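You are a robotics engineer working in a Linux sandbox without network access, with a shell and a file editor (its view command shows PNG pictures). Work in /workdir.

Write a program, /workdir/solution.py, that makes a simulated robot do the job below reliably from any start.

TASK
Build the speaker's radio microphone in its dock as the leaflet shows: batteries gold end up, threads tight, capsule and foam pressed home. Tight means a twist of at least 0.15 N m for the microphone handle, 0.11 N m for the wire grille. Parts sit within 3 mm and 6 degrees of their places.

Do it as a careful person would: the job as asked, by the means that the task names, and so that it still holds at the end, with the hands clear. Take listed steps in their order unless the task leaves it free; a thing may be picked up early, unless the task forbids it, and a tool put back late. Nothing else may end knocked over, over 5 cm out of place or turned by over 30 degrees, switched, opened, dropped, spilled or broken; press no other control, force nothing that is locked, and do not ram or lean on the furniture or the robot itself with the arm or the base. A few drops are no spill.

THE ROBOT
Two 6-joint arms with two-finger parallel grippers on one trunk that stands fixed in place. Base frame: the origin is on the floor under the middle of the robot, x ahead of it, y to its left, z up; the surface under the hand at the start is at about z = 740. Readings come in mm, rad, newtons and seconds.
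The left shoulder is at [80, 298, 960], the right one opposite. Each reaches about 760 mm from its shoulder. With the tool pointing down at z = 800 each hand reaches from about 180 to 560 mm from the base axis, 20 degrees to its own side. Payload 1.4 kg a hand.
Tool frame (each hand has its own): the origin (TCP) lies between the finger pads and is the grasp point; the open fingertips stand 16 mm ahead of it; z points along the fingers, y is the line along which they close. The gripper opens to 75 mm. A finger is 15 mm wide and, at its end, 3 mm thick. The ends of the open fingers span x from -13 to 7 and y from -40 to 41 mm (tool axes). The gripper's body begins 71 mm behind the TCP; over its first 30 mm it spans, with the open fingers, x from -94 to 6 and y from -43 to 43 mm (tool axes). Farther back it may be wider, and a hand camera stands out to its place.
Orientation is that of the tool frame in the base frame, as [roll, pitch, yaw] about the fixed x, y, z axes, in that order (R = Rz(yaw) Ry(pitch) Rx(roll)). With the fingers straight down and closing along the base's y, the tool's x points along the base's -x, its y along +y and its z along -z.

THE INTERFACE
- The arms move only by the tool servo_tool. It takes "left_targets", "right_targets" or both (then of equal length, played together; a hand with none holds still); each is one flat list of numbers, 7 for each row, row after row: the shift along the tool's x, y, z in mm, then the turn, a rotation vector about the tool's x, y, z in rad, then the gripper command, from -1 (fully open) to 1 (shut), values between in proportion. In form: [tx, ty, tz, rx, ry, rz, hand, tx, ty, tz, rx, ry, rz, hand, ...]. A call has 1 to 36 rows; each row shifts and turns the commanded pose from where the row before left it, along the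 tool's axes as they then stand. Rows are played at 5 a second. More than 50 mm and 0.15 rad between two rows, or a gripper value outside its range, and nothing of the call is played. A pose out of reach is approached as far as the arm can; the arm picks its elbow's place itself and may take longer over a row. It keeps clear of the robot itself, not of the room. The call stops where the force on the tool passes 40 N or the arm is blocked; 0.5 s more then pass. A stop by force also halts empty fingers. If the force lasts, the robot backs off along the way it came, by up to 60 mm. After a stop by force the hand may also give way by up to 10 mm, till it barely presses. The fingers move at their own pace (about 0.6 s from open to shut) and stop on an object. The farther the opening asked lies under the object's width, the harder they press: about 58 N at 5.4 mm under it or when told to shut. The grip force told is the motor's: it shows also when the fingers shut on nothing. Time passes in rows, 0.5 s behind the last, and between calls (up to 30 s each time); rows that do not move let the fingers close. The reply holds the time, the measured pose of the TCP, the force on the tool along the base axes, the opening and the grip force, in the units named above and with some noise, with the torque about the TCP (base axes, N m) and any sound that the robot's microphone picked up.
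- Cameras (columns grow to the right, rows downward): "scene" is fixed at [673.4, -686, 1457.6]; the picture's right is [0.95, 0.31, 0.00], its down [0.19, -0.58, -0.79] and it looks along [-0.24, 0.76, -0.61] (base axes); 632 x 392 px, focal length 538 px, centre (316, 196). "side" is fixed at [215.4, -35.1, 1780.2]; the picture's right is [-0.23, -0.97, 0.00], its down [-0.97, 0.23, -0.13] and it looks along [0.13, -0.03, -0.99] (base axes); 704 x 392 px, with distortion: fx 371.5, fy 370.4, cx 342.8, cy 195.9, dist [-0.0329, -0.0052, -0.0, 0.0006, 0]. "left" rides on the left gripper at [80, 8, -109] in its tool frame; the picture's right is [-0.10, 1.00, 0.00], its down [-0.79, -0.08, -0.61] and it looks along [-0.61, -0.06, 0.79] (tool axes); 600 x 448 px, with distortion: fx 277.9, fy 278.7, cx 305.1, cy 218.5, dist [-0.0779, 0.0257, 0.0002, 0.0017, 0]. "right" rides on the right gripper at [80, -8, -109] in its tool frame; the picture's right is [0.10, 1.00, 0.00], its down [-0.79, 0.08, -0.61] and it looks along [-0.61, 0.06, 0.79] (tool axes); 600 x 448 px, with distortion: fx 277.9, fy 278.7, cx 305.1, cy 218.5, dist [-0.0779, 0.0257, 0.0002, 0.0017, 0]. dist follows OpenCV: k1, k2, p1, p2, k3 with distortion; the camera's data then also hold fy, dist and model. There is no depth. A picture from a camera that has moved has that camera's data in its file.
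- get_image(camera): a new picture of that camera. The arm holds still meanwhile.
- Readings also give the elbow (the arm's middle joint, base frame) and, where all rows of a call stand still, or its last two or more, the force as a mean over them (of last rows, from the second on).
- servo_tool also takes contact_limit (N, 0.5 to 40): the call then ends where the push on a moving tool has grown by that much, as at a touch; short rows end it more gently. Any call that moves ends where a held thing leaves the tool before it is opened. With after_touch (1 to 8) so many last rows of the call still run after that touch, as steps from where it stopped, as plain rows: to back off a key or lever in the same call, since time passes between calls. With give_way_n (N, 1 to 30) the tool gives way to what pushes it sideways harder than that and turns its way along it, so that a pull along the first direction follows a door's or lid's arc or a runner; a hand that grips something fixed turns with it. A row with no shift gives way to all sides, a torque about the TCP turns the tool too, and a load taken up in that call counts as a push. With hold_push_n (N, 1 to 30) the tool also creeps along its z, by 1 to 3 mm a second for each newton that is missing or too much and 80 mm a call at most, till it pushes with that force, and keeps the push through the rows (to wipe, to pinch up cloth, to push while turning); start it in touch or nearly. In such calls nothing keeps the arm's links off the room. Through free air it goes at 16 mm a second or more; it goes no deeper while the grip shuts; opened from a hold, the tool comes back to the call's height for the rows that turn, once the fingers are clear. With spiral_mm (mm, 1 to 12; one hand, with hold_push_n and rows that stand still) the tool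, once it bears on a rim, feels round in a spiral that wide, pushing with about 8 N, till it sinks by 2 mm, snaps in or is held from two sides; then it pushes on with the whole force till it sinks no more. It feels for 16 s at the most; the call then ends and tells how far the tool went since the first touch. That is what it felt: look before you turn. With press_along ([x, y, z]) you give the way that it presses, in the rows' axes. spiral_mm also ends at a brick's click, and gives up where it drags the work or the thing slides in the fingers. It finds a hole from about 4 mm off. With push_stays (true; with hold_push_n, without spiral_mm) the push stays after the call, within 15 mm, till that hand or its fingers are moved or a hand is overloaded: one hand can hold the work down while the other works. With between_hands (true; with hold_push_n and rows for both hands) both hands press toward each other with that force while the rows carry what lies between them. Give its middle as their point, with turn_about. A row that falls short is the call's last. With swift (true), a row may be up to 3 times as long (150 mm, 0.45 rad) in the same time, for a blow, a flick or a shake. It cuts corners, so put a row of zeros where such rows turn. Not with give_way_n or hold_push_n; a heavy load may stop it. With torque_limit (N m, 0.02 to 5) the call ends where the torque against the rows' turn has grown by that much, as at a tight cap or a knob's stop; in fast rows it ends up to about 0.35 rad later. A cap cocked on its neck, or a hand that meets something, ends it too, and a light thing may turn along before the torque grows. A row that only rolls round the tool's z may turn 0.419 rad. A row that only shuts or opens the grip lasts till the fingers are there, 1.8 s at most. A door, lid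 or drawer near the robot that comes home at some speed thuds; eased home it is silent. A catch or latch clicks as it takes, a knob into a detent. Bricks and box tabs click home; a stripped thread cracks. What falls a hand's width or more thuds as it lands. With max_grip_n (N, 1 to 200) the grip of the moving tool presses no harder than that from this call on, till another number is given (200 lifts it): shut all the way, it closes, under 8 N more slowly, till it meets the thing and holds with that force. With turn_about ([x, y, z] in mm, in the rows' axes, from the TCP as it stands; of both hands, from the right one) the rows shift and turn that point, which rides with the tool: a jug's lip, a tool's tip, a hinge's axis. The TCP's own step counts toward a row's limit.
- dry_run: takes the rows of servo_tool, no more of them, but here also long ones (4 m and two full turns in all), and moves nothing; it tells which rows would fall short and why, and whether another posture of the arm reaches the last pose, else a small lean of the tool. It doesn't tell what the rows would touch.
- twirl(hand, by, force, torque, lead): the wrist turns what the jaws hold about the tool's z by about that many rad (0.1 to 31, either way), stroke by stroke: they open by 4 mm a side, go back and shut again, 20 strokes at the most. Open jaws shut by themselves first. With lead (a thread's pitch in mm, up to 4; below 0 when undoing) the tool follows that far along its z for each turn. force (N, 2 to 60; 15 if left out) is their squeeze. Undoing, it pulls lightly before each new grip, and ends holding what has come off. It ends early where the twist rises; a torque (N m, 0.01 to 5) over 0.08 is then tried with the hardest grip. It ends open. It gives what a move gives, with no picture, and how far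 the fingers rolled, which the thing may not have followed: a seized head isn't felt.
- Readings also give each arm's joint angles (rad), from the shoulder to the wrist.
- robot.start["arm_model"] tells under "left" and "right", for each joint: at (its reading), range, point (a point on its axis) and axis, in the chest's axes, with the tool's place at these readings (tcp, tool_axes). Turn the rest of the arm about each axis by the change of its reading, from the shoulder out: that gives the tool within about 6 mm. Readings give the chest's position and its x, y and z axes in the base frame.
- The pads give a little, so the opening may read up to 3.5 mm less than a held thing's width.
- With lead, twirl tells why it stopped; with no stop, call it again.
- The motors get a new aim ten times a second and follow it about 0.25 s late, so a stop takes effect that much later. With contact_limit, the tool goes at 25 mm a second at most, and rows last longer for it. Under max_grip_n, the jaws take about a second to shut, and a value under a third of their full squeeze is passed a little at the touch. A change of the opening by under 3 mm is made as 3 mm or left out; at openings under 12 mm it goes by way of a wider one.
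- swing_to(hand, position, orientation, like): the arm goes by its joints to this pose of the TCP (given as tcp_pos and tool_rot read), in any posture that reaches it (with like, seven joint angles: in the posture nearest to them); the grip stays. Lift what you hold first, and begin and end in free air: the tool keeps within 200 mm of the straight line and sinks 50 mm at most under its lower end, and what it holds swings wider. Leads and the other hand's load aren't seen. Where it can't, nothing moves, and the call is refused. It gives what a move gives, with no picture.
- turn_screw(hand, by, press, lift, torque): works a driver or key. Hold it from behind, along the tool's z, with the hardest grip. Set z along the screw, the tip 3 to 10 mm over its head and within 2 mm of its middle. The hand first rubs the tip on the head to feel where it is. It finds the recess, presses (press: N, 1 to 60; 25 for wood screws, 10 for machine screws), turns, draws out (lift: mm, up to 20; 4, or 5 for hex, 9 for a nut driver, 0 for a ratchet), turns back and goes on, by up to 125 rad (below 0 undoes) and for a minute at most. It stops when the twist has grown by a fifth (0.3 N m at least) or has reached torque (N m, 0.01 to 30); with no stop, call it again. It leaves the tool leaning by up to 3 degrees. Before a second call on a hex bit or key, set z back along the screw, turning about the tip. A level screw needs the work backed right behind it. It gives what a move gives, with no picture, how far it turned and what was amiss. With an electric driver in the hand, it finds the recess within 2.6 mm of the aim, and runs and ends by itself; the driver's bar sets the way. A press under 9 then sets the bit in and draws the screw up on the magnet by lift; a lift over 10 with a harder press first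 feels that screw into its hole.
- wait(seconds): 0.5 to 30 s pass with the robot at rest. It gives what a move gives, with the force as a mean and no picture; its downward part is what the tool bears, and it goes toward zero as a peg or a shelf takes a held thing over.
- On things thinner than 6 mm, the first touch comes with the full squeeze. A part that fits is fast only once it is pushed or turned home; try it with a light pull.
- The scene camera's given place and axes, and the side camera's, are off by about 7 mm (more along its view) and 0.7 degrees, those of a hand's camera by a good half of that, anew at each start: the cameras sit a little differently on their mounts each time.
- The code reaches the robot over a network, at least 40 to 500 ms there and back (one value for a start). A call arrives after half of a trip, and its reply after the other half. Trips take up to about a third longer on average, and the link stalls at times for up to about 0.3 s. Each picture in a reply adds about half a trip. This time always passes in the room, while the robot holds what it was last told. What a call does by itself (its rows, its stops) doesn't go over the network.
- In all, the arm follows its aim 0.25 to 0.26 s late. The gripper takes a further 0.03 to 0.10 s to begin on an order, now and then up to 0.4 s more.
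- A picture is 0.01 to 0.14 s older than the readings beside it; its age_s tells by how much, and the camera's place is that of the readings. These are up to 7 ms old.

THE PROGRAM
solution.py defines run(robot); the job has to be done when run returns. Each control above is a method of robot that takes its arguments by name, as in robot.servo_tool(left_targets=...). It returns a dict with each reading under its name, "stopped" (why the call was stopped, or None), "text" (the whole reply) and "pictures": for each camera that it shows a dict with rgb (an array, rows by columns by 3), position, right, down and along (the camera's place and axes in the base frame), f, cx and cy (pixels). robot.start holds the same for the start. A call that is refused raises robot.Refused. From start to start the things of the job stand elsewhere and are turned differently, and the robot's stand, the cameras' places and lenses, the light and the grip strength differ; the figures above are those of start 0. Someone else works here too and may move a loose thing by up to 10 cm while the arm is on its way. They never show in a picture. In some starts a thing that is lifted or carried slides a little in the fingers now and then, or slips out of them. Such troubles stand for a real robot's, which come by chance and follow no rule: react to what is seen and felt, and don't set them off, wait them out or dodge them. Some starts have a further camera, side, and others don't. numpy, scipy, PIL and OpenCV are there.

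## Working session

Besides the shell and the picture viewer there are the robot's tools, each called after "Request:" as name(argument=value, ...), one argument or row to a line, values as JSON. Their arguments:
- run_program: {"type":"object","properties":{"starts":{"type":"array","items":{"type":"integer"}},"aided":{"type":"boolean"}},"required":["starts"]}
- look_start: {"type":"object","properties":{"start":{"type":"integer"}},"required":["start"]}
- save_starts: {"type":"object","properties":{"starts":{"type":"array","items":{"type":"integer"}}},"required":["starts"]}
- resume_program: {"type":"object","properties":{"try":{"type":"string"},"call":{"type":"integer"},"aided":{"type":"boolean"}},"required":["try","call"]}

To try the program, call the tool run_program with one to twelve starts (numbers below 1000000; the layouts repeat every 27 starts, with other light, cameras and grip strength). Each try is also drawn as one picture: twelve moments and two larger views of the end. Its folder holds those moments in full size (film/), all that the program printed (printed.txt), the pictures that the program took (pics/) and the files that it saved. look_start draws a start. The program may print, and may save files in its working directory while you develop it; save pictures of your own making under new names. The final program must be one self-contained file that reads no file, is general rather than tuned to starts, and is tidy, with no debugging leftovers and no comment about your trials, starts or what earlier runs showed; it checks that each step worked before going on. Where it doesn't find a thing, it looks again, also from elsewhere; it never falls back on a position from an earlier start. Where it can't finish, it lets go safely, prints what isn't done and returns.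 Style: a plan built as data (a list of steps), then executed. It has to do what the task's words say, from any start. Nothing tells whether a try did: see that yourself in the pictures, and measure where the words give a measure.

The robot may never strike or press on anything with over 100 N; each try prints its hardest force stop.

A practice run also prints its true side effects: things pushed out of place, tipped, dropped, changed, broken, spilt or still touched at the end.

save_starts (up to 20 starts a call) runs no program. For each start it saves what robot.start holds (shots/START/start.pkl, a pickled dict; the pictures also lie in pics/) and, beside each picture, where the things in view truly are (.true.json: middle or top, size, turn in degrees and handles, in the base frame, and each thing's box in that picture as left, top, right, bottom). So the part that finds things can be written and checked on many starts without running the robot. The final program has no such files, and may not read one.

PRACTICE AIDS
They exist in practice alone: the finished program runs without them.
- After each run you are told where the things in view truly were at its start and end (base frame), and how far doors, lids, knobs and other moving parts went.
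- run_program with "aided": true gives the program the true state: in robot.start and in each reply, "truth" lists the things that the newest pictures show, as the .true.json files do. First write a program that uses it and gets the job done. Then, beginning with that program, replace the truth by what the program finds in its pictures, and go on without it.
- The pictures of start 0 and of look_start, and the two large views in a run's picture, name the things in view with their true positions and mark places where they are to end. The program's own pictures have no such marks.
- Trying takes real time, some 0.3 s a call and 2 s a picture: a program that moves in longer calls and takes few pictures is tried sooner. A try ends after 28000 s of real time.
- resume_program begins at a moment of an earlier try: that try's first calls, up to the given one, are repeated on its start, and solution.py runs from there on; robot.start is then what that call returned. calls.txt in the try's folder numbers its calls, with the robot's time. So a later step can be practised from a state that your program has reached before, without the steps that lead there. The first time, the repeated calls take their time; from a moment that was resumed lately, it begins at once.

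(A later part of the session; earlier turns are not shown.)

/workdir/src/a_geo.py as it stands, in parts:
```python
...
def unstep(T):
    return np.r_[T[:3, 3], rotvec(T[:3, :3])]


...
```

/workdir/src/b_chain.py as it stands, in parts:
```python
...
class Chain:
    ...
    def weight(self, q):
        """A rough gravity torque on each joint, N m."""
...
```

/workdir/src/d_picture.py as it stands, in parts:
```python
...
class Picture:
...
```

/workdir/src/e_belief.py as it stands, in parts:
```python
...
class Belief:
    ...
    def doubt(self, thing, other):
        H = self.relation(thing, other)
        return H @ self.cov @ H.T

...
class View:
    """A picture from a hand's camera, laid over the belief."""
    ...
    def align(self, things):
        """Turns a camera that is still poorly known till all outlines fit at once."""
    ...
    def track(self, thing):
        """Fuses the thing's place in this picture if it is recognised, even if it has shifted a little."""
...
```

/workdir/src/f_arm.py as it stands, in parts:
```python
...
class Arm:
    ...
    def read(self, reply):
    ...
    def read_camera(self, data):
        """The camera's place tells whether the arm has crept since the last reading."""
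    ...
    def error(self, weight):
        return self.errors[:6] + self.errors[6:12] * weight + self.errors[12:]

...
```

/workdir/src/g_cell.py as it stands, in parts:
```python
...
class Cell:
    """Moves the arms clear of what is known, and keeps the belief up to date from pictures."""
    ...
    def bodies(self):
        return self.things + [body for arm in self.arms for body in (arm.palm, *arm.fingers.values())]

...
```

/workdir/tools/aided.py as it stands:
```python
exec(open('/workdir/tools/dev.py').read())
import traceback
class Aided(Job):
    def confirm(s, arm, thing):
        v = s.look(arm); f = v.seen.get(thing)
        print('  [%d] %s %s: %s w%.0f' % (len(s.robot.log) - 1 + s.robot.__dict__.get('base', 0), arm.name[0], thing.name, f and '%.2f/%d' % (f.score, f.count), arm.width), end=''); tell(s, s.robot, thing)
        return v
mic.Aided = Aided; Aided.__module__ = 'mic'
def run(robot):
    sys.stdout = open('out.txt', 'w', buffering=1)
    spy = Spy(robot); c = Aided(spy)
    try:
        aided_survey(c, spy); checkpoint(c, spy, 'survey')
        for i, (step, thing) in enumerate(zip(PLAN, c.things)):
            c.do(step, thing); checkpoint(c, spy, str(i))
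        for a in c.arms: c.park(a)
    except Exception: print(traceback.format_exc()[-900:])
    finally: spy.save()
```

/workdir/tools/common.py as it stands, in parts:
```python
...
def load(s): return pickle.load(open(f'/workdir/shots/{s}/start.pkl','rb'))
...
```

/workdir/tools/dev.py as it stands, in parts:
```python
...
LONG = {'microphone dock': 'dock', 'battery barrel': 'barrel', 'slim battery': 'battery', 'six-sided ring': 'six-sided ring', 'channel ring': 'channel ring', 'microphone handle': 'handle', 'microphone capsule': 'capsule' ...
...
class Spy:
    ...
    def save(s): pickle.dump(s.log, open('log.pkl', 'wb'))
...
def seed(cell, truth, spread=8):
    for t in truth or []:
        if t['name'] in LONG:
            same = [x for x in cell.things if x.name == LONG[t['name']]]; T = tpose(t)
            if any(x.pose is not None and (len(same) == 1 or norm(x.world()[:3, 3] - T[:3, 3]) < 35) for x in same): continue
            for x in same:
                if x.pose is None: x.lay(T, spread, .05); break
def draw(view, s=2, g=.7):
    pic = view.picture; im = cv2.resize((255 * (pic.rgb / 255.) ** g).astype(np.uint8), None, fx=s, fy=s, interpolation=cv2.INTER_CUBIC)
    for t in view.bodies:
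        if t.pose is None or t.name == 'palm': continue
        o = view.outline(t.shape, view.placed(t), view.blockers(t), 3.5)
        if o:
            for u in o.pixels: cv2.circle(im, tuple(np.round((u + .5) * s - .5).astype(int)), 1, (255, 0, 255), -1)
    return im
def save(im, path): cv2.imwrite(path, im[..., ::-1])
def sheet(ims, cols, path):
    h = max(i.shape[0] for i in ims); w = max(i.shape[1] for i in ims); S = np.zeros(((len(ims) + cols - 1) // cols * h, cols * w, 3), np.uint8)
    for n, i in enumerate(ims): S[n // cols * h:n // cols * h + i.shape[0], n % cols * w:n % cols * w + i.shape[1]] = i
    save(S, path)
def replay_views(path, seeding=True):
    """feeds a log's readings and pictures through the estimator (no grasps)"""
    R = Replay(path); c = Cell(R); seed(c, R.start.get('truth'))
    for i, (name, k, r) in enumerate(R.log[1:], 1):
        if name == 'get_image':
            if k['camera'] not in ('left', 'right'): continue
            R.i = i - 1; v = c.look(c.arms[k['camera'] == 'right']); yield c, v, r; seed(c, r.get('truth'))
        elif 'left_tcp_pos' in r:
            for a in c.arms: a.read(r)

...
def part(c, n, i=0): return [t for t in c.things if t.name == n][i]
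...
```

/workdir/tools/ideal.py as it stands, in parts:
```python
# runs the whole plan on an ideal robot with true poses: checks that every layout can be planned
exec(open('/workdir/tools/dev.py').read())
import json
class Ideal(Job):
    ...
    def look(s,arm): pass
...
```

View /workdir/view/a.png

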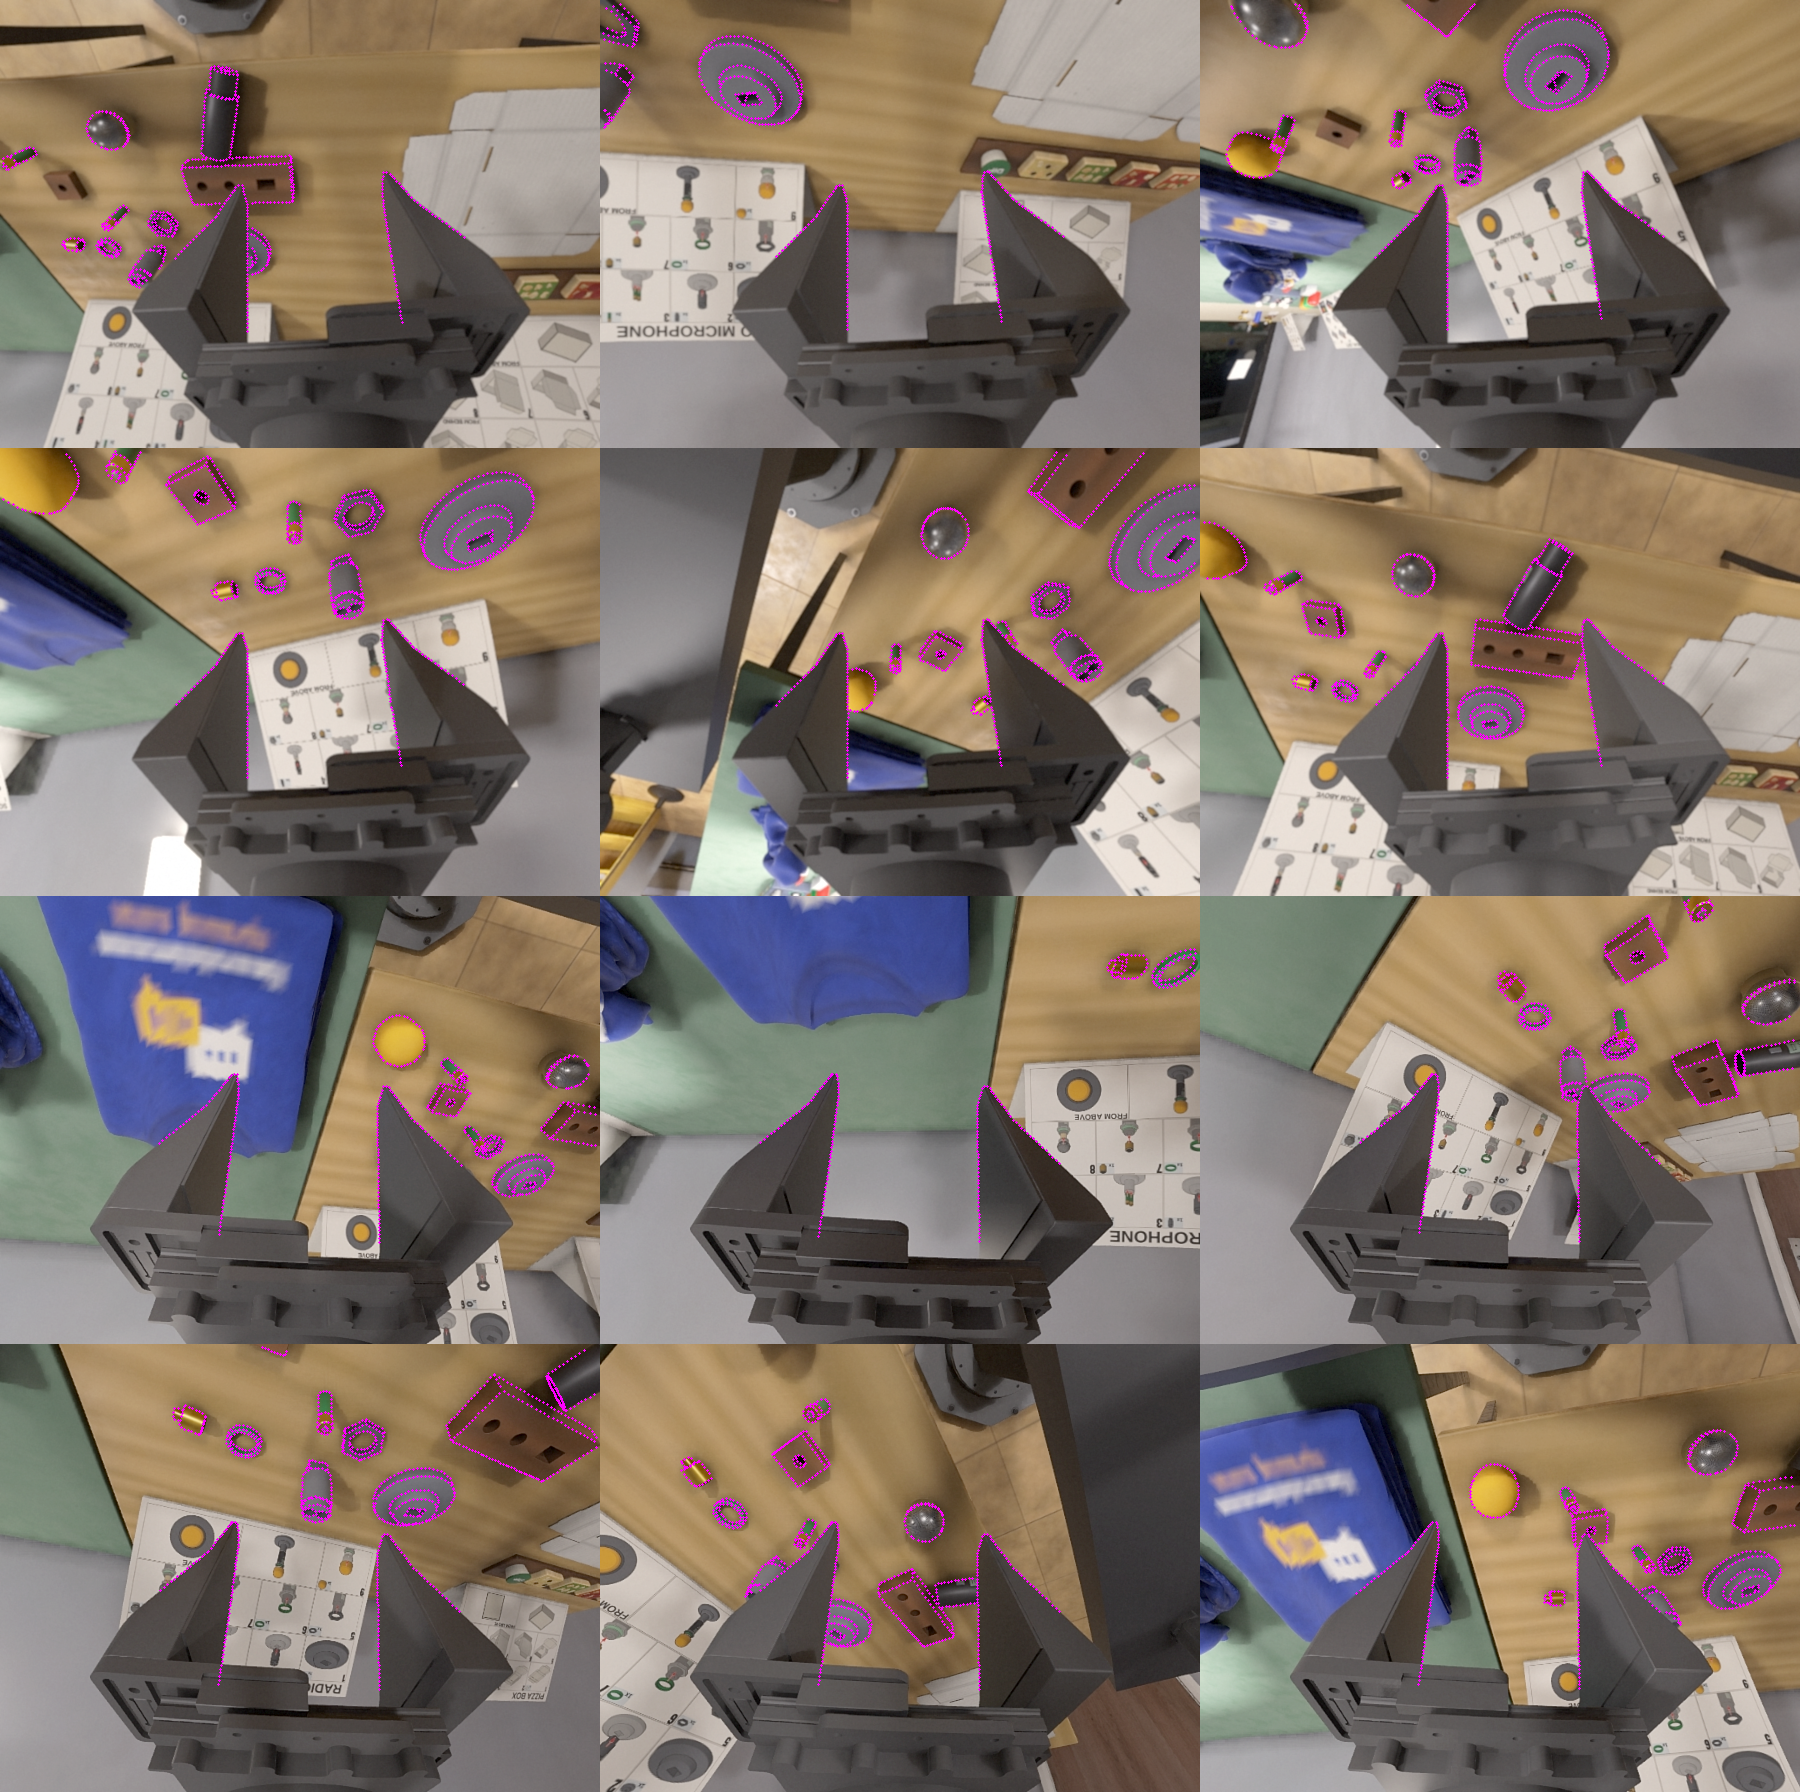

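```bash
cd /workdir && cat > /tmp/v.py <<'E'
exec(open('/workdir/tools/dev.py').read())
ims=[]
for c,v,r in replay_views('runs/025_start0/log.pkl'): pass
save(draw(v,2),'view/b.png')
L=pickle.load(open('runs/025_start0/log.pkl','rb'))
for n,k,r in L[48:]:
    print(n,r.get('right_tcp_pos'),r.get('right_force'),r.get('right_joint angles'), r['pictures'].get('right',{}).get('age_s') if r.get('pictures') else '')
E
python3 /tmp/v.py
```

```text
get_image None None None None
servo_tool [221.8, -496.9, 1009.1] [-0.7, 0.3, -0.7] [-0.883, 0.061, 0.0, 1.639, 1.393, 1.604, 0.131] 
servo_tool [534.6, 35.5, 868.6] [-0.9, -1.1, 0.9] [0.754, 1.267, 0.0, 0.351, 1.328, 1.812, -1.864] 
get_image None None None 0.045
servo_tool [528.1, 29.7, 846.4] [-7.3, -5.6, -0.2] [0.757, 1.283, 0.0, 0.401, 1.321, 1.824, -1.871] 
servo_tool [541.4, 42.4, 834.0] [-0.2, 0.1, -0.5] [0.757, 1.283, 0.0, 0.464, 1.18, 1.82, -1.874] 
servo_tool [546.6, 41.8, 837.3] [1.5, 2.5, 2.8] [0.752, 1.218, 0.0, 0.593, 1.077, 1.826, -1.874] 
servo_tool [543.1, 33.3, 833.0] [-3.9, -3.1, 5.1] [0.749, 1.215, 0.0, 0.611, 1.098, 1.841, -1.873] 
servo_tool [534.6, 32.9, 806.7] [-1.6, -3.0, 0.1] [0.754, 1.265, 0.0, 0.597, 1.11, 1.82, -1.869] 
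```

View /workdir/view/b.png

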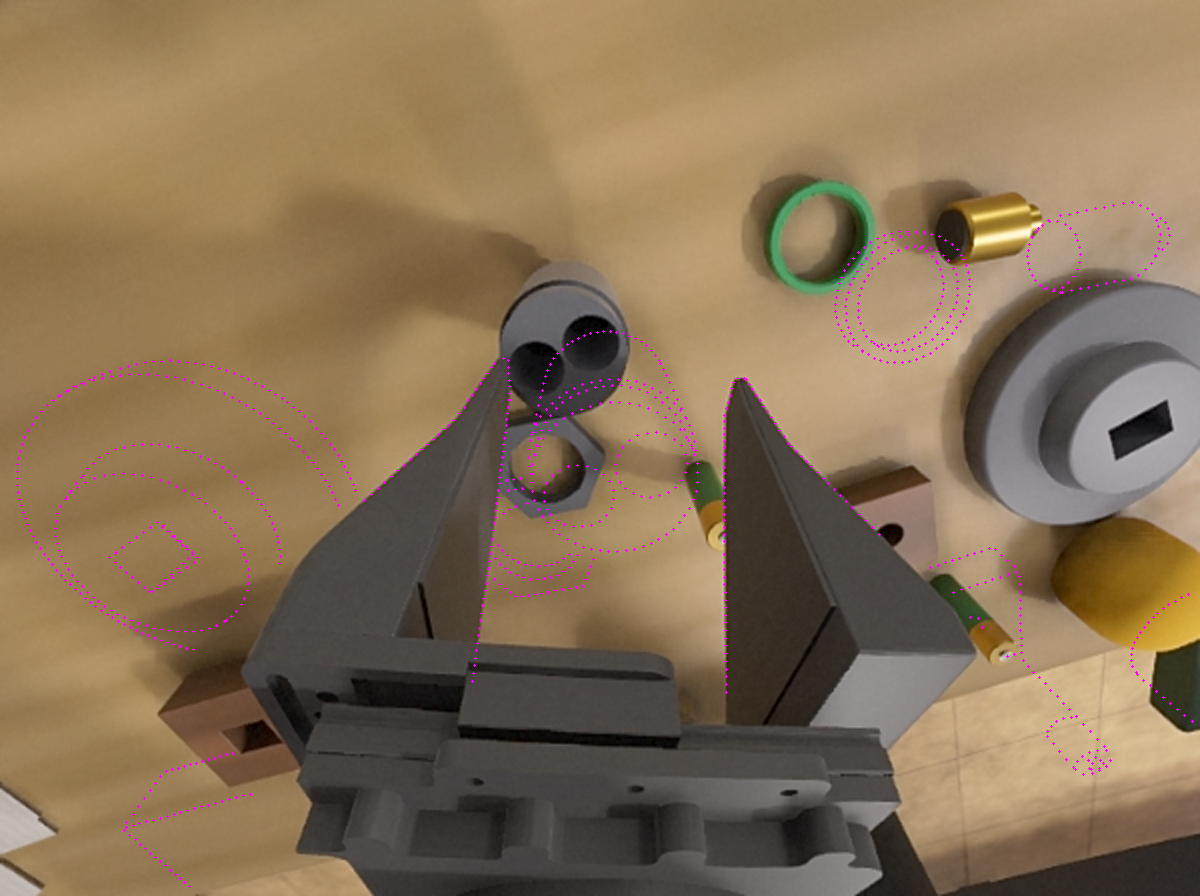

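```bash
cd /workdir && cat > /tmp/v.py <<'E'
exec(open('/workdir/tools/dev.py').read())
exec(open('/workdir/tools/aided.py').read())
L=pickle.load(open('runs/025_start0/log.pkl','rb'))
c=pickle.load(open('runs/025_start0/cp_0.pkl','rb'))
for t in c.things: t.shape=SHAPES[t.name]
for n,k,r in L[49:51]:
    for a in c.arms: a.read(r)
a=c.arms[1]; d=L[51][2]['pictures']['right']; print(a.reading); a.read_camera(d); print(a.reading, np.array(a.camera_offsets))
v=View(Picture(d),a.camera,c.bodies()); i1=draw(v,1)
print(np.sqrt(np.diag(c.belief.doubt(part(c,'barrel'),a.camera)))*[1,1,1,57,57,57])
print(np.degrees(a.errors), unstep(inv(MOUNTS['right'])@a.camera.pose)*[1,1,1,57,57,57])
v.align(c.things); i2=draw(v,1)
sheet([i1,i2],2,'view/b.png')
E
python3 /tmp/v.py
```

```text
[ 0.8  1.3  0.4  1.3  1.8 -1.9]
[ 0.8  1.3  0.4  1.3  1.8 -1.9] [[ 0.4  0.7 -0.1]
 [ 0.2  0.3 -0.5]
 [ 0.4  0.7  0. ]
 [-0.   0.4  0. ]
 [-0.4  0.8  0.7]
 [ 0.1  1.   0.1]
 [ 0.1  0.2 -0.1]
 [-2.2  0.3 -8. ]]
[1.3 1.4 1.9 0.3 0.2 0.6]
[-0.3  1.   0.5  2.4 -1.1 -6.7  0.   0.1 -0.   0.3  0.7  0.   0.   0.   0.   0.   0.  -0. ] [-2.6 -0.   1.8 -0.1 -0.   0.2]
```

View /workdir/view/b.png

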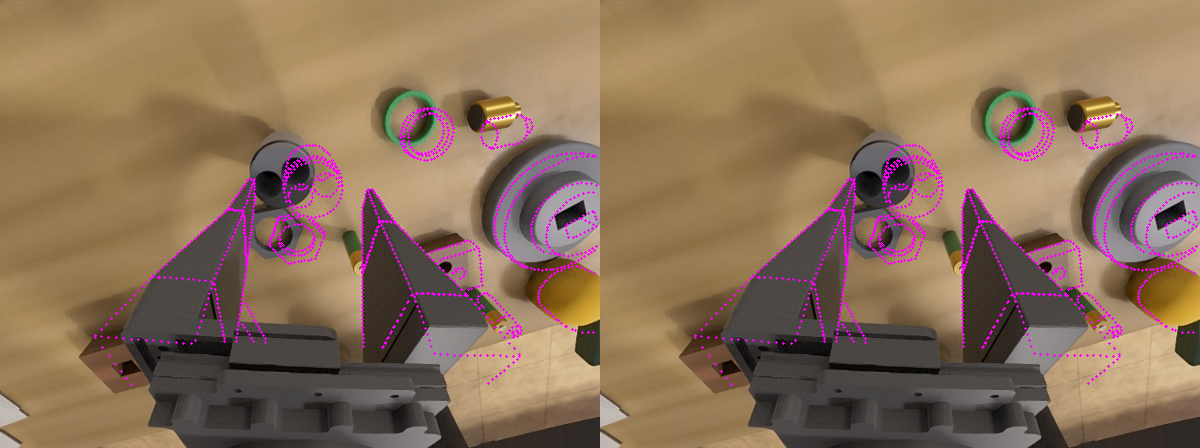

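```bash
cd /workdir && cat >> /tmp/v.py <<'E'
np.set_printoptions(precision=3)
print(L[50][2]['right_joint angles'], a.reading, a.aim)
print(L[50][2]['text'][:600])
q0=a.q.copy()
s=np.arange(a.slot.stop-6,a.slot.stop)
c.belief.cov[s,s]+=np.array([.015,.015,.015,.04,.04,.05])**2
v.align(c.things)
for k in range(2):
  for t in c.things:
    f=v.track(t)
    if f: print(t.name,'%.2f'%f.score,end=' ')
  print()
print(np.degrees(a.q-q0)); save(draw(v,2),'view/b.png')
rows=np.array(L[50][1]['right_targets']).reshape(-1,7); print(rows)
E
python3 /tmp/v.py; tail -8 runs/025_start0/calls.txt | cut -c1-150
```

```text
[ 0.8  1.3  0.4  1.3  1.8 -1.9]
[ 0.8  1.3  0.4  1.3  1.8 -1.9] [[ 0.4  0.7 -0.1]
 [ 0.2  0.3 -0.5]
 [ 0.4  0.7  0. ]
 [-0.   0.4  0. ]
 [-0.4  0.8  0.7]
 [ 0.1  1.   0.1]
 [ 0.1  0.2 -0.1]
 [-2.2  0.3 -8. ]]
[1.3 1.4 1.9 0.3 0.2 0.6]
[-0.3  1.   0.5  2.4 -1.1 -6.7  0.   0.1 -0.   0.3  0.7  0.   0.   0.   0.   0.   0.  -0. ] [-2.6 -0.   1.8 -0.1 -0.   0.2]
[0.754, 1.267, 0.0, 0.351, 1.328, 1.812, -1.864] [ 0.756  1.272  0.369  1.321  1.811 -1.865] [-0.886  0.065  1.637  1.4    1.608  0.126]
time: 87.2
left_tcp_pos: [214.4, 498.8, 1012.7]
left_tool_rot: [3.103, 0.07, -2.283]
left_force: [-0.2, 0.4, 0.1]
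left_ft_torque: [0.02, 0.0, 0.0]
left_gripper_width: 75.1
left_grip_force: 0.1
left_joint angles: [-0.883, 0.031, 0.0, 1.655, 1.386, 1.607, -0.024]
left_elbow: [78.1, 322.0, 1224.1]
right_tcp_pos: [534.6, 35.5, 868.6]
right_tool_rot: [-3.018, -0.284, -0.564]
right_force: [-0.9, -1.1, 0.9]
right_ft_torque: [0.03, 0.02, 0.0]
right_gripper_width: 58.1
right_grip_force: 0.1
right_joint angles: [0.754, 1.267, 0.0, 0.351, 1.328, 1.812, -1.864]
right_elbow: [258.1, -114.0, 1039.0]
right j
dock 0.28 barrel 0.61 battery 0.71 battery 0.94 six-sided ring 0.86 channel ring 0.71 capsule 0.77 foam 0.43 cell holder 0.77 capsule holder 0.74 
dock 0.77 barrel 0.76 battery 0.89 battery 0.98 six-sided ring 0.86 channel ring 0.72 capsule 0.79 foam 0.70 cell holder 0.82 capsule holder 0.80 
[-0.172  0.459 -0.901  3.171 -0.391 -0.403]
[[-28.443   3.656 -11.933  -0.019  -0.118   0.004  -0.547]
 [-29.313   3.789 -11.857  -0.019  -0.118   0.004  -0.547]
 [-30.167   3.922 -11.732  -0.019  -0.119   0.003  -0.547]
 [-31.004   4.052 -11.56   -0.019  -0.119   0.003  -0.547]
 [-31.82    4.18  -11.344  -0.018  -0.119   0.002  -0.547]
 [-32.615   4.305 -11.086  -0.018  -0.119   0.002  -0.547]
 [  1.839  19.559   9.599  -0.03    0.023  -0.115  -0.547]
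 [  0.223  20.194   9.698  -0.03    0.021  -0.116  -0.547]
 [ -1.48   20.713   9.782  -0.031   0.018  -0.117  -0.547]
 [ -3.259  21.105   9.848  -0.031   0.016  -0.118  -0.547]
 [ -5.104  21.361   9.897  -0.031   0.013  -0.119  -0.547]
 [ -7.003  21.473   9.927  -0.031   0.011  -0.12   -0.547]
 [ -8.944  21.434   9.939  -0.03    0.008  -0.12   -0.547]
 [-10.911  21.239   9.932  -0.03    0.006  -0.121  -0.547]
 [-12.892  20.882   9.906  -0.029   0.004  -0.122  -0.547]
 [-14.871  20.361   9.86   -0.028   0.002  -0.123  -0.547]
 [-16.833  19.674   9.794  -0.027   0.     -0.124  -0.547]
 [-18.762  18.822   9.709  -0.026  -0.001  -0.125  -0.547]
 [-20.642  17.805   9.604  -0.024  -0.003  -0.125  -0.547]
 [-22.458  16.628   9.48   -0.023  -0.004  -0.126  -0.547]
 [-24.195  15.296   9.337  -0.022  -0.005  -0.127  -0.547]
 [-25.836  13.813   9.175  -0.02   -0.006  -0.127  -0.547]
 [-27.369  12.19    8.996  -0.019  -0.006  -0.128  -0.547]
 [-28.779  10.434   8.8    -0.017  -0.007  -0.128  -0.547]
 [-30.053   8.558   8.587  -0.016  -0.007  -0.129  -0.547]
 [-31.18    6.573   8.36   -0.014  -0.007  -0.13   -0.547]
 [-32.149   4.492   8.118  -0.013  -0.007  -0.13   -0.547]
 [-32.952   2.33    7.864  -0.011  -0.007  -0.13   -0.547]
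 [-33.58    0.103   7.598  -0.01   -0.007  -0.131  -0.547]
 [-34.028  -2.173   7.321  -0.009  -0.006  -0.131  -0.547]
 [-34.291  -4.483   7.036  -0.008  -0.006  -0.132  -0.547]
 [-34.367  -6.808   6.743  -0.007  -0.005  -0.132  -0.547]
 [-34.253  -9.131   6.444  -0.007  -0.004  -0.132  -0.547]
 [-33.952 -11.435   6.141  -0.006  -0.003  -0.133  -0.547]]
49 79.5 s servo_tool
50 87.2 s servo_tool
51 87.4 s get_image
52 88.8 s servo_tool
53 90.0 s servo_tool
54 91.5 s servo_tool
55 92.5 s servo_tool
56 93.6 s servo_tool
```

```bash
cd /workdir && cat > tools/resid.py <<'E'
# per-view joint errors, with things pinned to the truth
exec(open('/workdir/tools/dev.py').read())
def views(path):
    L=pickle.load(open(path+'/log.pkl','rb'))
    if isinstance(L[0],dict):
        st=int(path.split('start')[1]); yield pickle.load(open(f'shots/{st}/start.pkl','rb'))
        for e in L:
            if e['cam'] in('left','right'): yield e['cam'],e['r'],e['pic'],e['truth']
    else:
        yield L[0][2]; last=L[0][2]
        for n,k,r in L[1:]:
            if n=='get_image':
                if k['camera'] in('left','right'): yield k['camera'],last,r['pictures'][k['camera']],r.get('truth')
            else: last=r
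class One:
    def __init__(s,start): s.start=start
    def get_image(s,camera): return {'pictures':{camera:s.pic}}
mic.SLOP[:]=np.array([4,6,8,25,15,15])*1e-3
out=[]
for path in sys.argv[1:]:
    g=views(path); R=One(next(g)); c=Cell(R)
    for cam,r,pic,truth in g:
        a=c.arms[cam=='right']
        for x in c.arms: x.read(r)
        for t in c.things: t.pose=None
        seed(c,[t for t in truth or [] if t['name'] in LONG and abs(t['foot_top_z'][0]-740)<1.5 and (t['tilt']<2 or t['tilt']>85)],.5)
        a.load=c.things[0] if r[cam+'_grip_force']>.5 else None
        q0=a.reading; R.pic=pic; v=c.look(a); good=sum(f.score>.6 for f in v.seen.values())
        out.append(dict(path=path,cam=cam,good=good,n=len(v.seen),err=a.error(a.weight),w=a.chain.weight(a.reading),q=a.reading,creep=a.reading-q0,load=r[cam+'_grip_force'],sd=np.sqrt(np.diag(c.belief.cov)[a.slot][12:])))
pickle.dump(out,open('view/resid.pkl','wb'))
E
python3 tools/resid.py runs/006_start5 runs/006_start12 runs/006_start22 runs/025_start0 runs/025_start3 runs/025_start4 && cat > /tmp/p.py <<'E'
import pickle,numpy as np,cv2
D=pickle.load(open('view/resid.pkl','rb'))
keys=sorted({(d['path'],d['cam']) for d in D})
W,H=300,130
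S=np.full((H*len(keys),W*5,3),255,np.uint8)
for r,k in enumerate(keys):
    E=[d for d in D if (d['path'],d['cam'])==k and d['good']>=3]
    for col,(j,xs,xr) in enumerate([(3,lambda d:d['w'][3],2),(4,lambda d:d['w'][4],1),(5,lambda d:d['w'][5],.4),(5,lambda d:d['q'][5],2.5),(2,lambda d:d['w'][2]+5,4)]):
        cv2.rectangle(S,(col*W,r*H),(col*W+W,r*H+H),(200,200,200)); cv2.line(S,(col*W+W//2,r*H),(col*W+W//2,r*H+H),(220,220,220)); cv2.line(S,(col*W,r*H+H//2),(col*W+W,r*H+H//2),(220,220,220))
        for d in E: cv2.circle(S,(int(col*W+W/2+xs(d)/xr*W/2),int(r*H+H/2-np.degrees(d['err'][j])/8*H/2)),2,(0,0,255) if d['load']>.5 else (255,0,0),-1)
    cv2.putText(S,k[0][5:]+k[1][0],(2,r*H+12),0,.4,(0,0,0))
cv2.imwrite('view/a.png',S)
E
python3 /tmp/p.py
```

```text
(no output)
```

View /workdir/view/a.png

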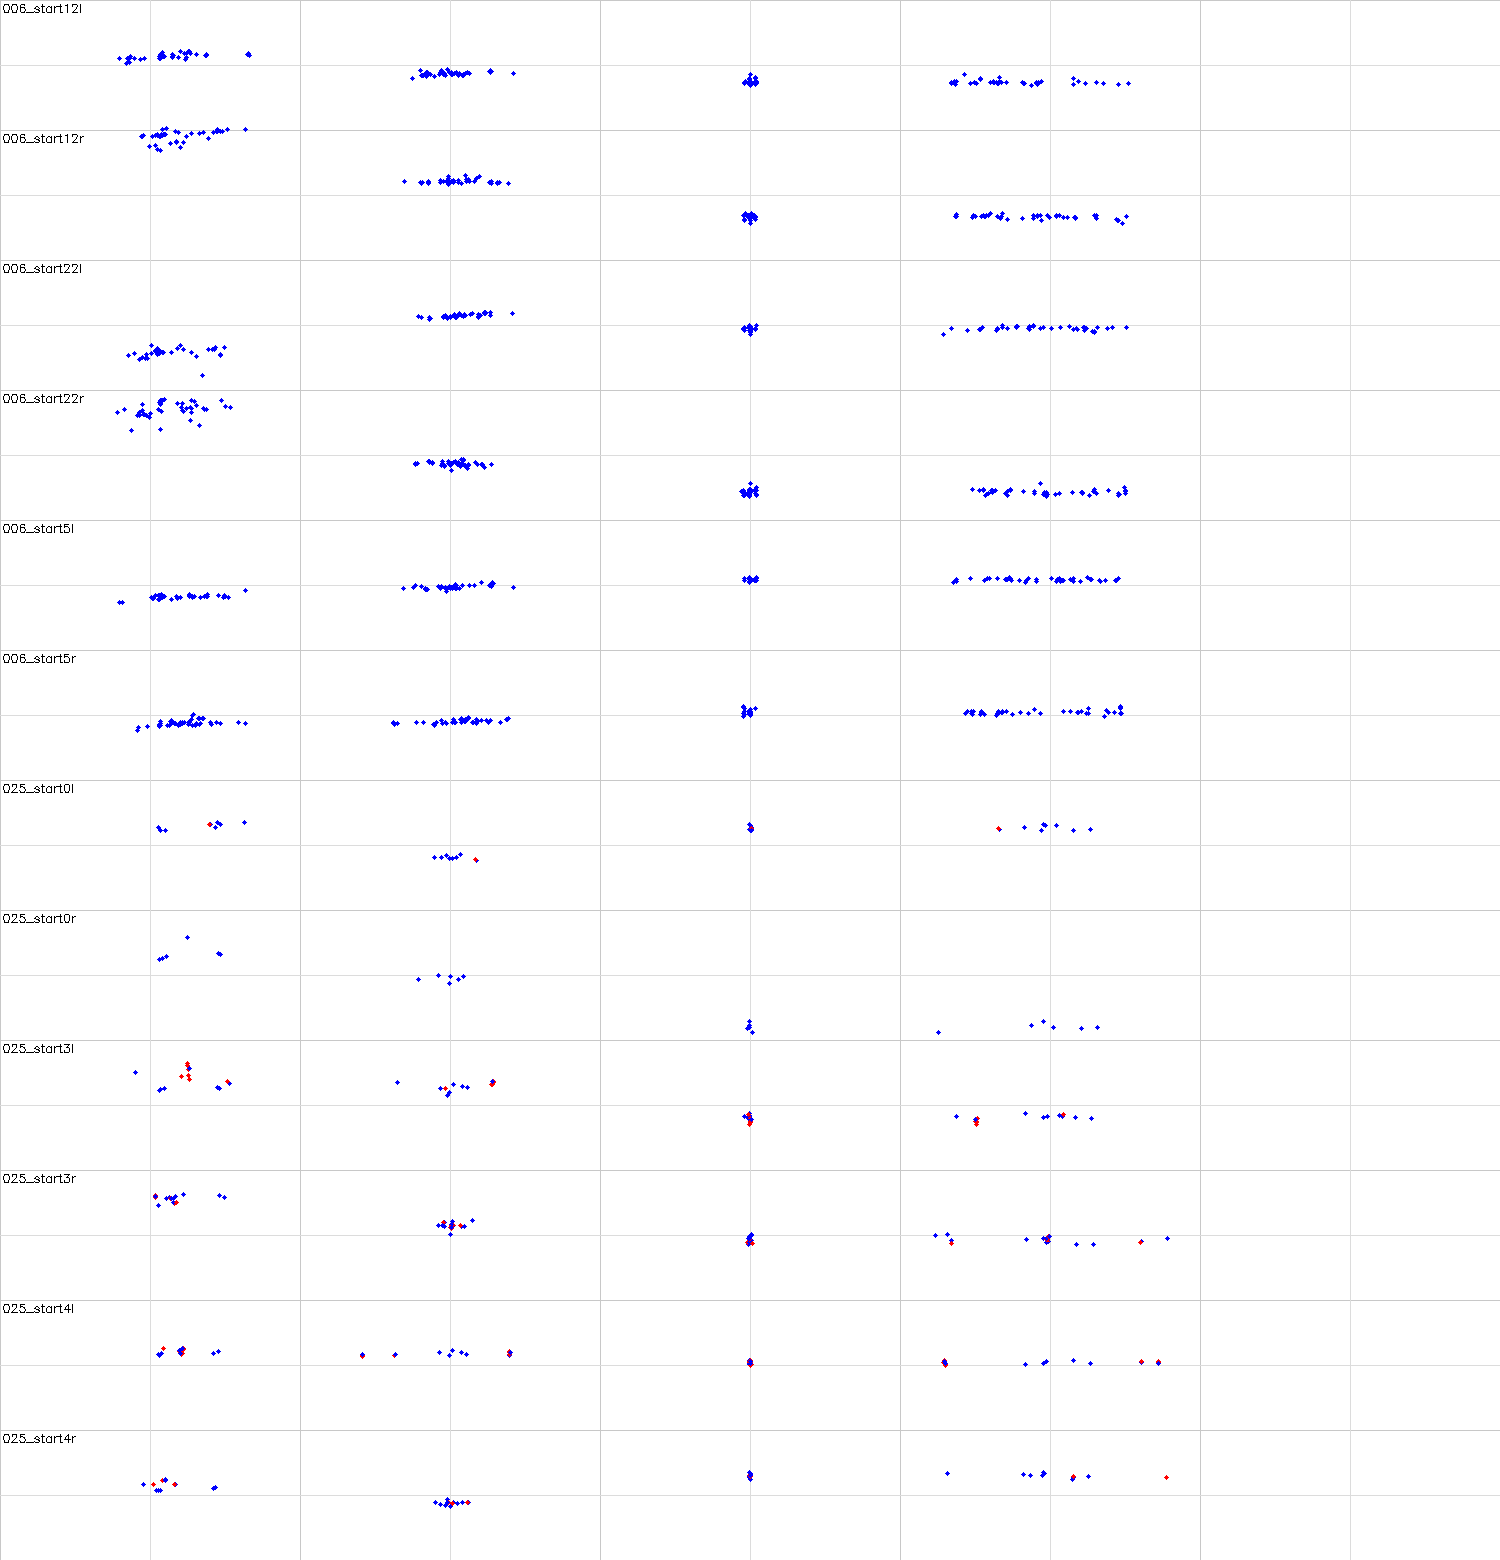

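```bash
cd /workdir && cat > /tmp/p.py <<'E'
import pickle,numpy as np,cv2
np.set_printoptions(precision=2,suppress=True,linewidth=200)
D=pickle.load(open('view/resid.pkl','rb'))
for k in [('runs/025_start3','left'),('runs/006_start22','right')]:
    print(k)
    E=[d for d in D if (d['path'],d['cam'])==k]
    if '006' in k[0]: E=sorted([d for d in E if d['good']>3],key=lambda d:d['q'][2])[::2]
    for d in E: print(d['good'],d['n'],'q',d['q'],'err',np.degrees(d['err']).round(1),'creep',(d['creep']*1000).round().astype(int),'w3 %.2f'%d['w'][3],'L' if d['load']>.5 else '')
E
python3 /tmp/p.py
```

```text
('runs/025_start3', 'left')
7 7 q [-0.1   0.01  1.82  1.31  1.56 -0.1 ] err [ 0.1  0.3  0.1  1.8  1.5 -1.6] creep [0 0 0 0 0 0] w3 0.12 
4 4 q [-0.11  0.08  1.76  0.84  1.61  0.16] err [ 0.3  0.3  0.1  2.1  1.2 -1.3] creep [0 0 0 0 0 0] w3 0.91 
8 9 q [ 0.23  0.19  1.71  0.76  1.34 -0.41] err [ 0.4  0.2  0.1  2.   2.2 -1.1] creep [0 0 0 0 0 0] w3 0.93 
11 11 q [0.71 0.39 1.5  0.8  1.71 0.43] err [ 0.4  0.4 -0.1  2.2  2.  -1.5] creep [0 0 0 0 0 0] w3 0.89 
10 10 q [ 0.89  0.44  1.37  1.29  1.53 -0.04] err [ 0.3  0.3  0.   2.1  2.5 -1.4] creep [0 0 0 0 0 0] w3 0.19 
9 9 q [0.41 0.02 1.84 1.28 1.5  0.69] err [ 0.4  0.4  0.2  1.9  2.3 -1.6] creep [0 0 0 0 0 0] w3 0.14 
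4 4 q [0.42 0.65 1.53 0.4  1.64 0.21] err [ 0.5  0.4 -0.1  2.7  2.  -1.4] creep [0 0 0 0 0 0] w3 1.05 
3 4 q [0.42 0.66 1.53 0.39 1.65 0.22] err [ 0.5  0.5 -0.2  2.9  2.  -1.2] creep [0 0 0 0 0 0] w3 1.04 L
3 5 q [ 0.82  1.18  0.52  1.22  1.04 -1.21] err [ 0.4  0.5 -0.4  3.1  2.5 -1.7] creep [ 1  0 -1  2 -1  1] w3 0.53 L
3 5 q [ 0.82  1.23  0.44  1.26  1.04 -1.22] err [ 0.3  0.5 -0.9  3.6  2.5 -2. ] creep [0 0 0 0 0 0] w3 0.51 L
3 5 q [ 0.82  1.25  0.4   1.28  1.04 -1.22] err [ 0.2  0.7 -1.2  4.4  2.6 -2.2] creep [ 0 10 -6  9  0  1] w3 0.52 L
2 5 q [ 0.82  1.32  0.24  1.32  1.04 -1.22] err [ 0.2 -0.  -2.6  4.2  2.6 -2.3] creep [  0   4 -11  -1  -2  -1] w3 0.58 L
3 5 q [ 0.82  1.36  0.22  1.4   1.04 -1.22] err [ 0.  -0.8 -3.7  3.6  2.6 -2.4] creep [0 0 0 0 1 1] w3 0.43 L
3 5 q [ 0.81  1.27  0.38  1.29  1.03 -1.23] err [ 0.4  0.9 -2.2  5.1  2.9 -2. ] creep [  0  14 -16  26   1  -1] w3 0.50 L
4 5 q [ 0.81  1.27  0.4   1.27  1.02 -1.24] err [ 0.4  0.5 -2.6  4.8  2.8 -2.1] creep [0 0 0 0 0 0] w3 0.51 L
3 5 q [ 0.82  1.2   0.41  1.31  1.03 -1.24] err [ 0.1  0.5 -2.6  4.5  2.8 -1.8] creep [  0  -7 -15   0  -2  -2] w3 0.53 
3 4 q [ 1.23  1.02  1.19  1.15  2.04 -1.56] err [ 0.1  0.3 -2.4  4.   2.7 -1.4] creep [0 0 0 0 0 0] w3 -0.20 
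2 3 q [ 1.23  1.02  1.19  1.15  2.05 -1.56] err [ 0.1  0.3 -2.3  3.8  2.6 -1.5] creep [0 0 0 0 0 0] w3 -0.19 L
2 3 q [ 0.93  0.44  1.97 -0.4   1.67  0.1 ] err [ 0.4  0.3 -1.8  3.9  2.2 -1.5] creep [0 0 0 0 0 0] w3 1.66 L
2 4 q [ 0.93  0.47  1.97 -0.44  1.67  0.09] err [ 0.4  0.2 -1.8  4.   2.  -1.5] creep [0 0 0 0 0 0] w3 1.66 L
2 4 q [ 0.93  0.5   1.99 -0.49  1.67  0.1 ] err [ 0.4  0.2 -1.8  4.   2.1 -1.6] creep [ 0  2 -2  3  1  0] w3 1.67 L
1 2 q [ 0.93  0.37  1.87 -0.24  1.67  0.1 ] err [ 0.4  0.4 -1.9  3.8  2.2 -1.2] creep [0 0 0 0 0 0] w3 1.67 
2 2 q [0.29 0.79 1.51 0.38 1.85 0.62] err [ 0.6  0.3 -2.2  4.3  1.3 -1.2] creep [0 0 0 0 0 0] w3 0.90 
1 1 q [0.29 0.77 1.55 0.35 1.86 0.62] err [ 0.6  0.3 -2.2  4.2  1.3 -1.3] creep [0 0 0 0 0 0] w3 0.92 L
1 4 q [ 0.87  0.82  0.81  0.94  1.44 -0.1 ] err [ 0.4  0.6 -2.   3.3  2.5 -1.5] creep [0 0 0 0 0 0] w3 1.07 L
2 4 q [ 0.87  0.75  0.98  0.79  1.43 -0.09] err [ 0.5  0.6 -1.9  3.3  2.2 -1.7] creep [0 0 0 0 0 0] w3 1.13 L
('runs/006_start22', 'right')
5 5 q [0.28 1.15 0.34 1.31 1.34 0.73] err [-0.4  2.2 -0.4  9.8 -1.2 -4.5] creep [ -1   4 -22  -3   0  -1] w3 0.71 
4 6 q [ 0.51  1.12  0.56  1.22  1.55 -0.05] err [-0.4  0.8 -0.5  4.2 -2.  -5.1] creep [0 0 0 0 0 0] w3 0.54 
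6 7 q [0.29 0.95 0.79 1.23 1.3  1.14] err [-0.8 -0.1 -1.7  5.4 -1.6 -4.8] creep [-2  1 -1  0  1 -1] w3 0.45 
7 8 q [ 0.11  0.87  1.03  1.23  1.57 -0.16] err [ 0.2  0.4 -0.   3.2 -1.  -3.6] creep [ 1 -2 -1 -1  1  0] w3 0.14 
7 8 q [0.93 0.87 1.07 1.35 1.48 0.54] err [-0.8  0.5 -2.2  5.2 -0.6 -4.6] creep [0 0 0 0 0 0] w3 -0.14 
9 9 q [0.48 0.85 1.09 1.3  1.45 0.78] err [-0.6  0.4 -2.2  4.9 -1.1 -4.7] creep [0 0 0 0 0 0] w3 -0.04 
9 9 q [ 0.92  0.7   1.12  1.49  1.6  -0.26] err [-0.9  0.2 -1.7  4.9 -1.2 -4.8] creep [0 0 0 0 0 0] w3 -0.17 
4 4 q [0.61 0.85 1.15 0.56 1.41 0.17] err [-0.7 -0.1 -1.8  5.8 -1.3 -4.8] creep [0 0 0 0 0 0] w3 1.08 
9 10 q [0.88 0.71 1.19 1.46 1.71 0.97] err [-0.5  0.7  0.2  3.  -1.3 -4.4] creep [0 0 0 0 0 0] w3 -0.25 
5 5 q [0.22 0.78 1.24 1.4  1.59 1.23] err [-0.3 -0.7 -4.3  5.6 -1.  -4. ] creep [ 0 13 -7  7  1  1] w3 -0.34 
6 7 q [ 0.94  0.73  1.27  0.9   1.53 -0.12] err [-0.8 -0.2 -2.5  6.7 -0.9 -4.9] creep [0 0 0 0 0 0] w3 0.55 
7 8 q [ 1.05  0.6   1.47  1.07  1.57 -0.09] err [-0.9 -0.2 -1.7  5.6 -0.9 -4.7] creep [-1  4 -2  0  0  0] w3 0.12 
7 7 q [ 0.58  0.43  1.54  1.    1.85 -1.11] err [-0.5 -0.3 -2.5  6.3 -1.2 -4.4] creep [0 0 0 0 0 0] w3 0.44 
7 7 q [ 0.58  0.43  1.55  0.99  1.85 -1.1 ] err [-0.5 -0.3 -2.4  6.3 -1.2 -4.3] creep [0 0 0 0 0 0] w3 0.43 
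5 6 q [ 0.57  0.48  1.61  1.18  1.69 -0.65] err [-0.3 -0.3 -2.6  6.2 -1.1 -4.2] creep [0 0 0 0 0 0] w3 -0.10 
6 6 q [0.19 0.56 1.62 1.08 1.46 0.74] err [-0.6 -0.4 -1.6  5.  -1.3 -4.3] creep [0 0 0 0 0 0] w3 -0.07 
5 5 q [ 0.96  0.31  1.65  1.19  1.56 -1.17] err [-0.6 -0.4 -2.2  6.3 -0.7 -4.3] creep [0 0 0 0 0 0] w3 0.14 
6 7 q [ 0.56  0.38  1.9   0.87  1.57 -0.95] err [-0.5 -0.7 -2.2  6.4 -1.1 -4.6] creep [0 0 0 0 0 0] w3 0.14 
11 11 q [-0.17  0.21  1.92  0.7   1.16 -0.92] err [-0.3 -0.2  0.4  3.6 -1.2 -4.4] creep [-2  1 -2  3  1 -2] w3 0.67 
4 5 q [ 1.22  0.35  1.97  0.6   1.7  -1.07] err [-0.7 -0.3 -1.3  5.8 -1.  -4.9] creep [0 0 0 0 0 0] w3 0.55 
8 8 q [0.63 0.19 2.02 0.61 1.71 1.15] err [-1.  -0.3 -1.6  5.7 -1.3 -4.9] creep [0 0 0 0 0 0] w3 0.71 
8 8 q [0.63 0.15 2.05 0.61 1.71 1.15] err [-1.  -0.4 -1.6  5.6 -1.4 -5. ] creep [0 0 0 0 0 0] w3 0.72 
8 9 q [ 0.35  0.12  2.12  0.73  1.4  -0.71] err [-0.6 -0.3 -1.6  5.5 -1.1 -4.5] creep [0 0 0 0 0 0] w3 0.43 
```

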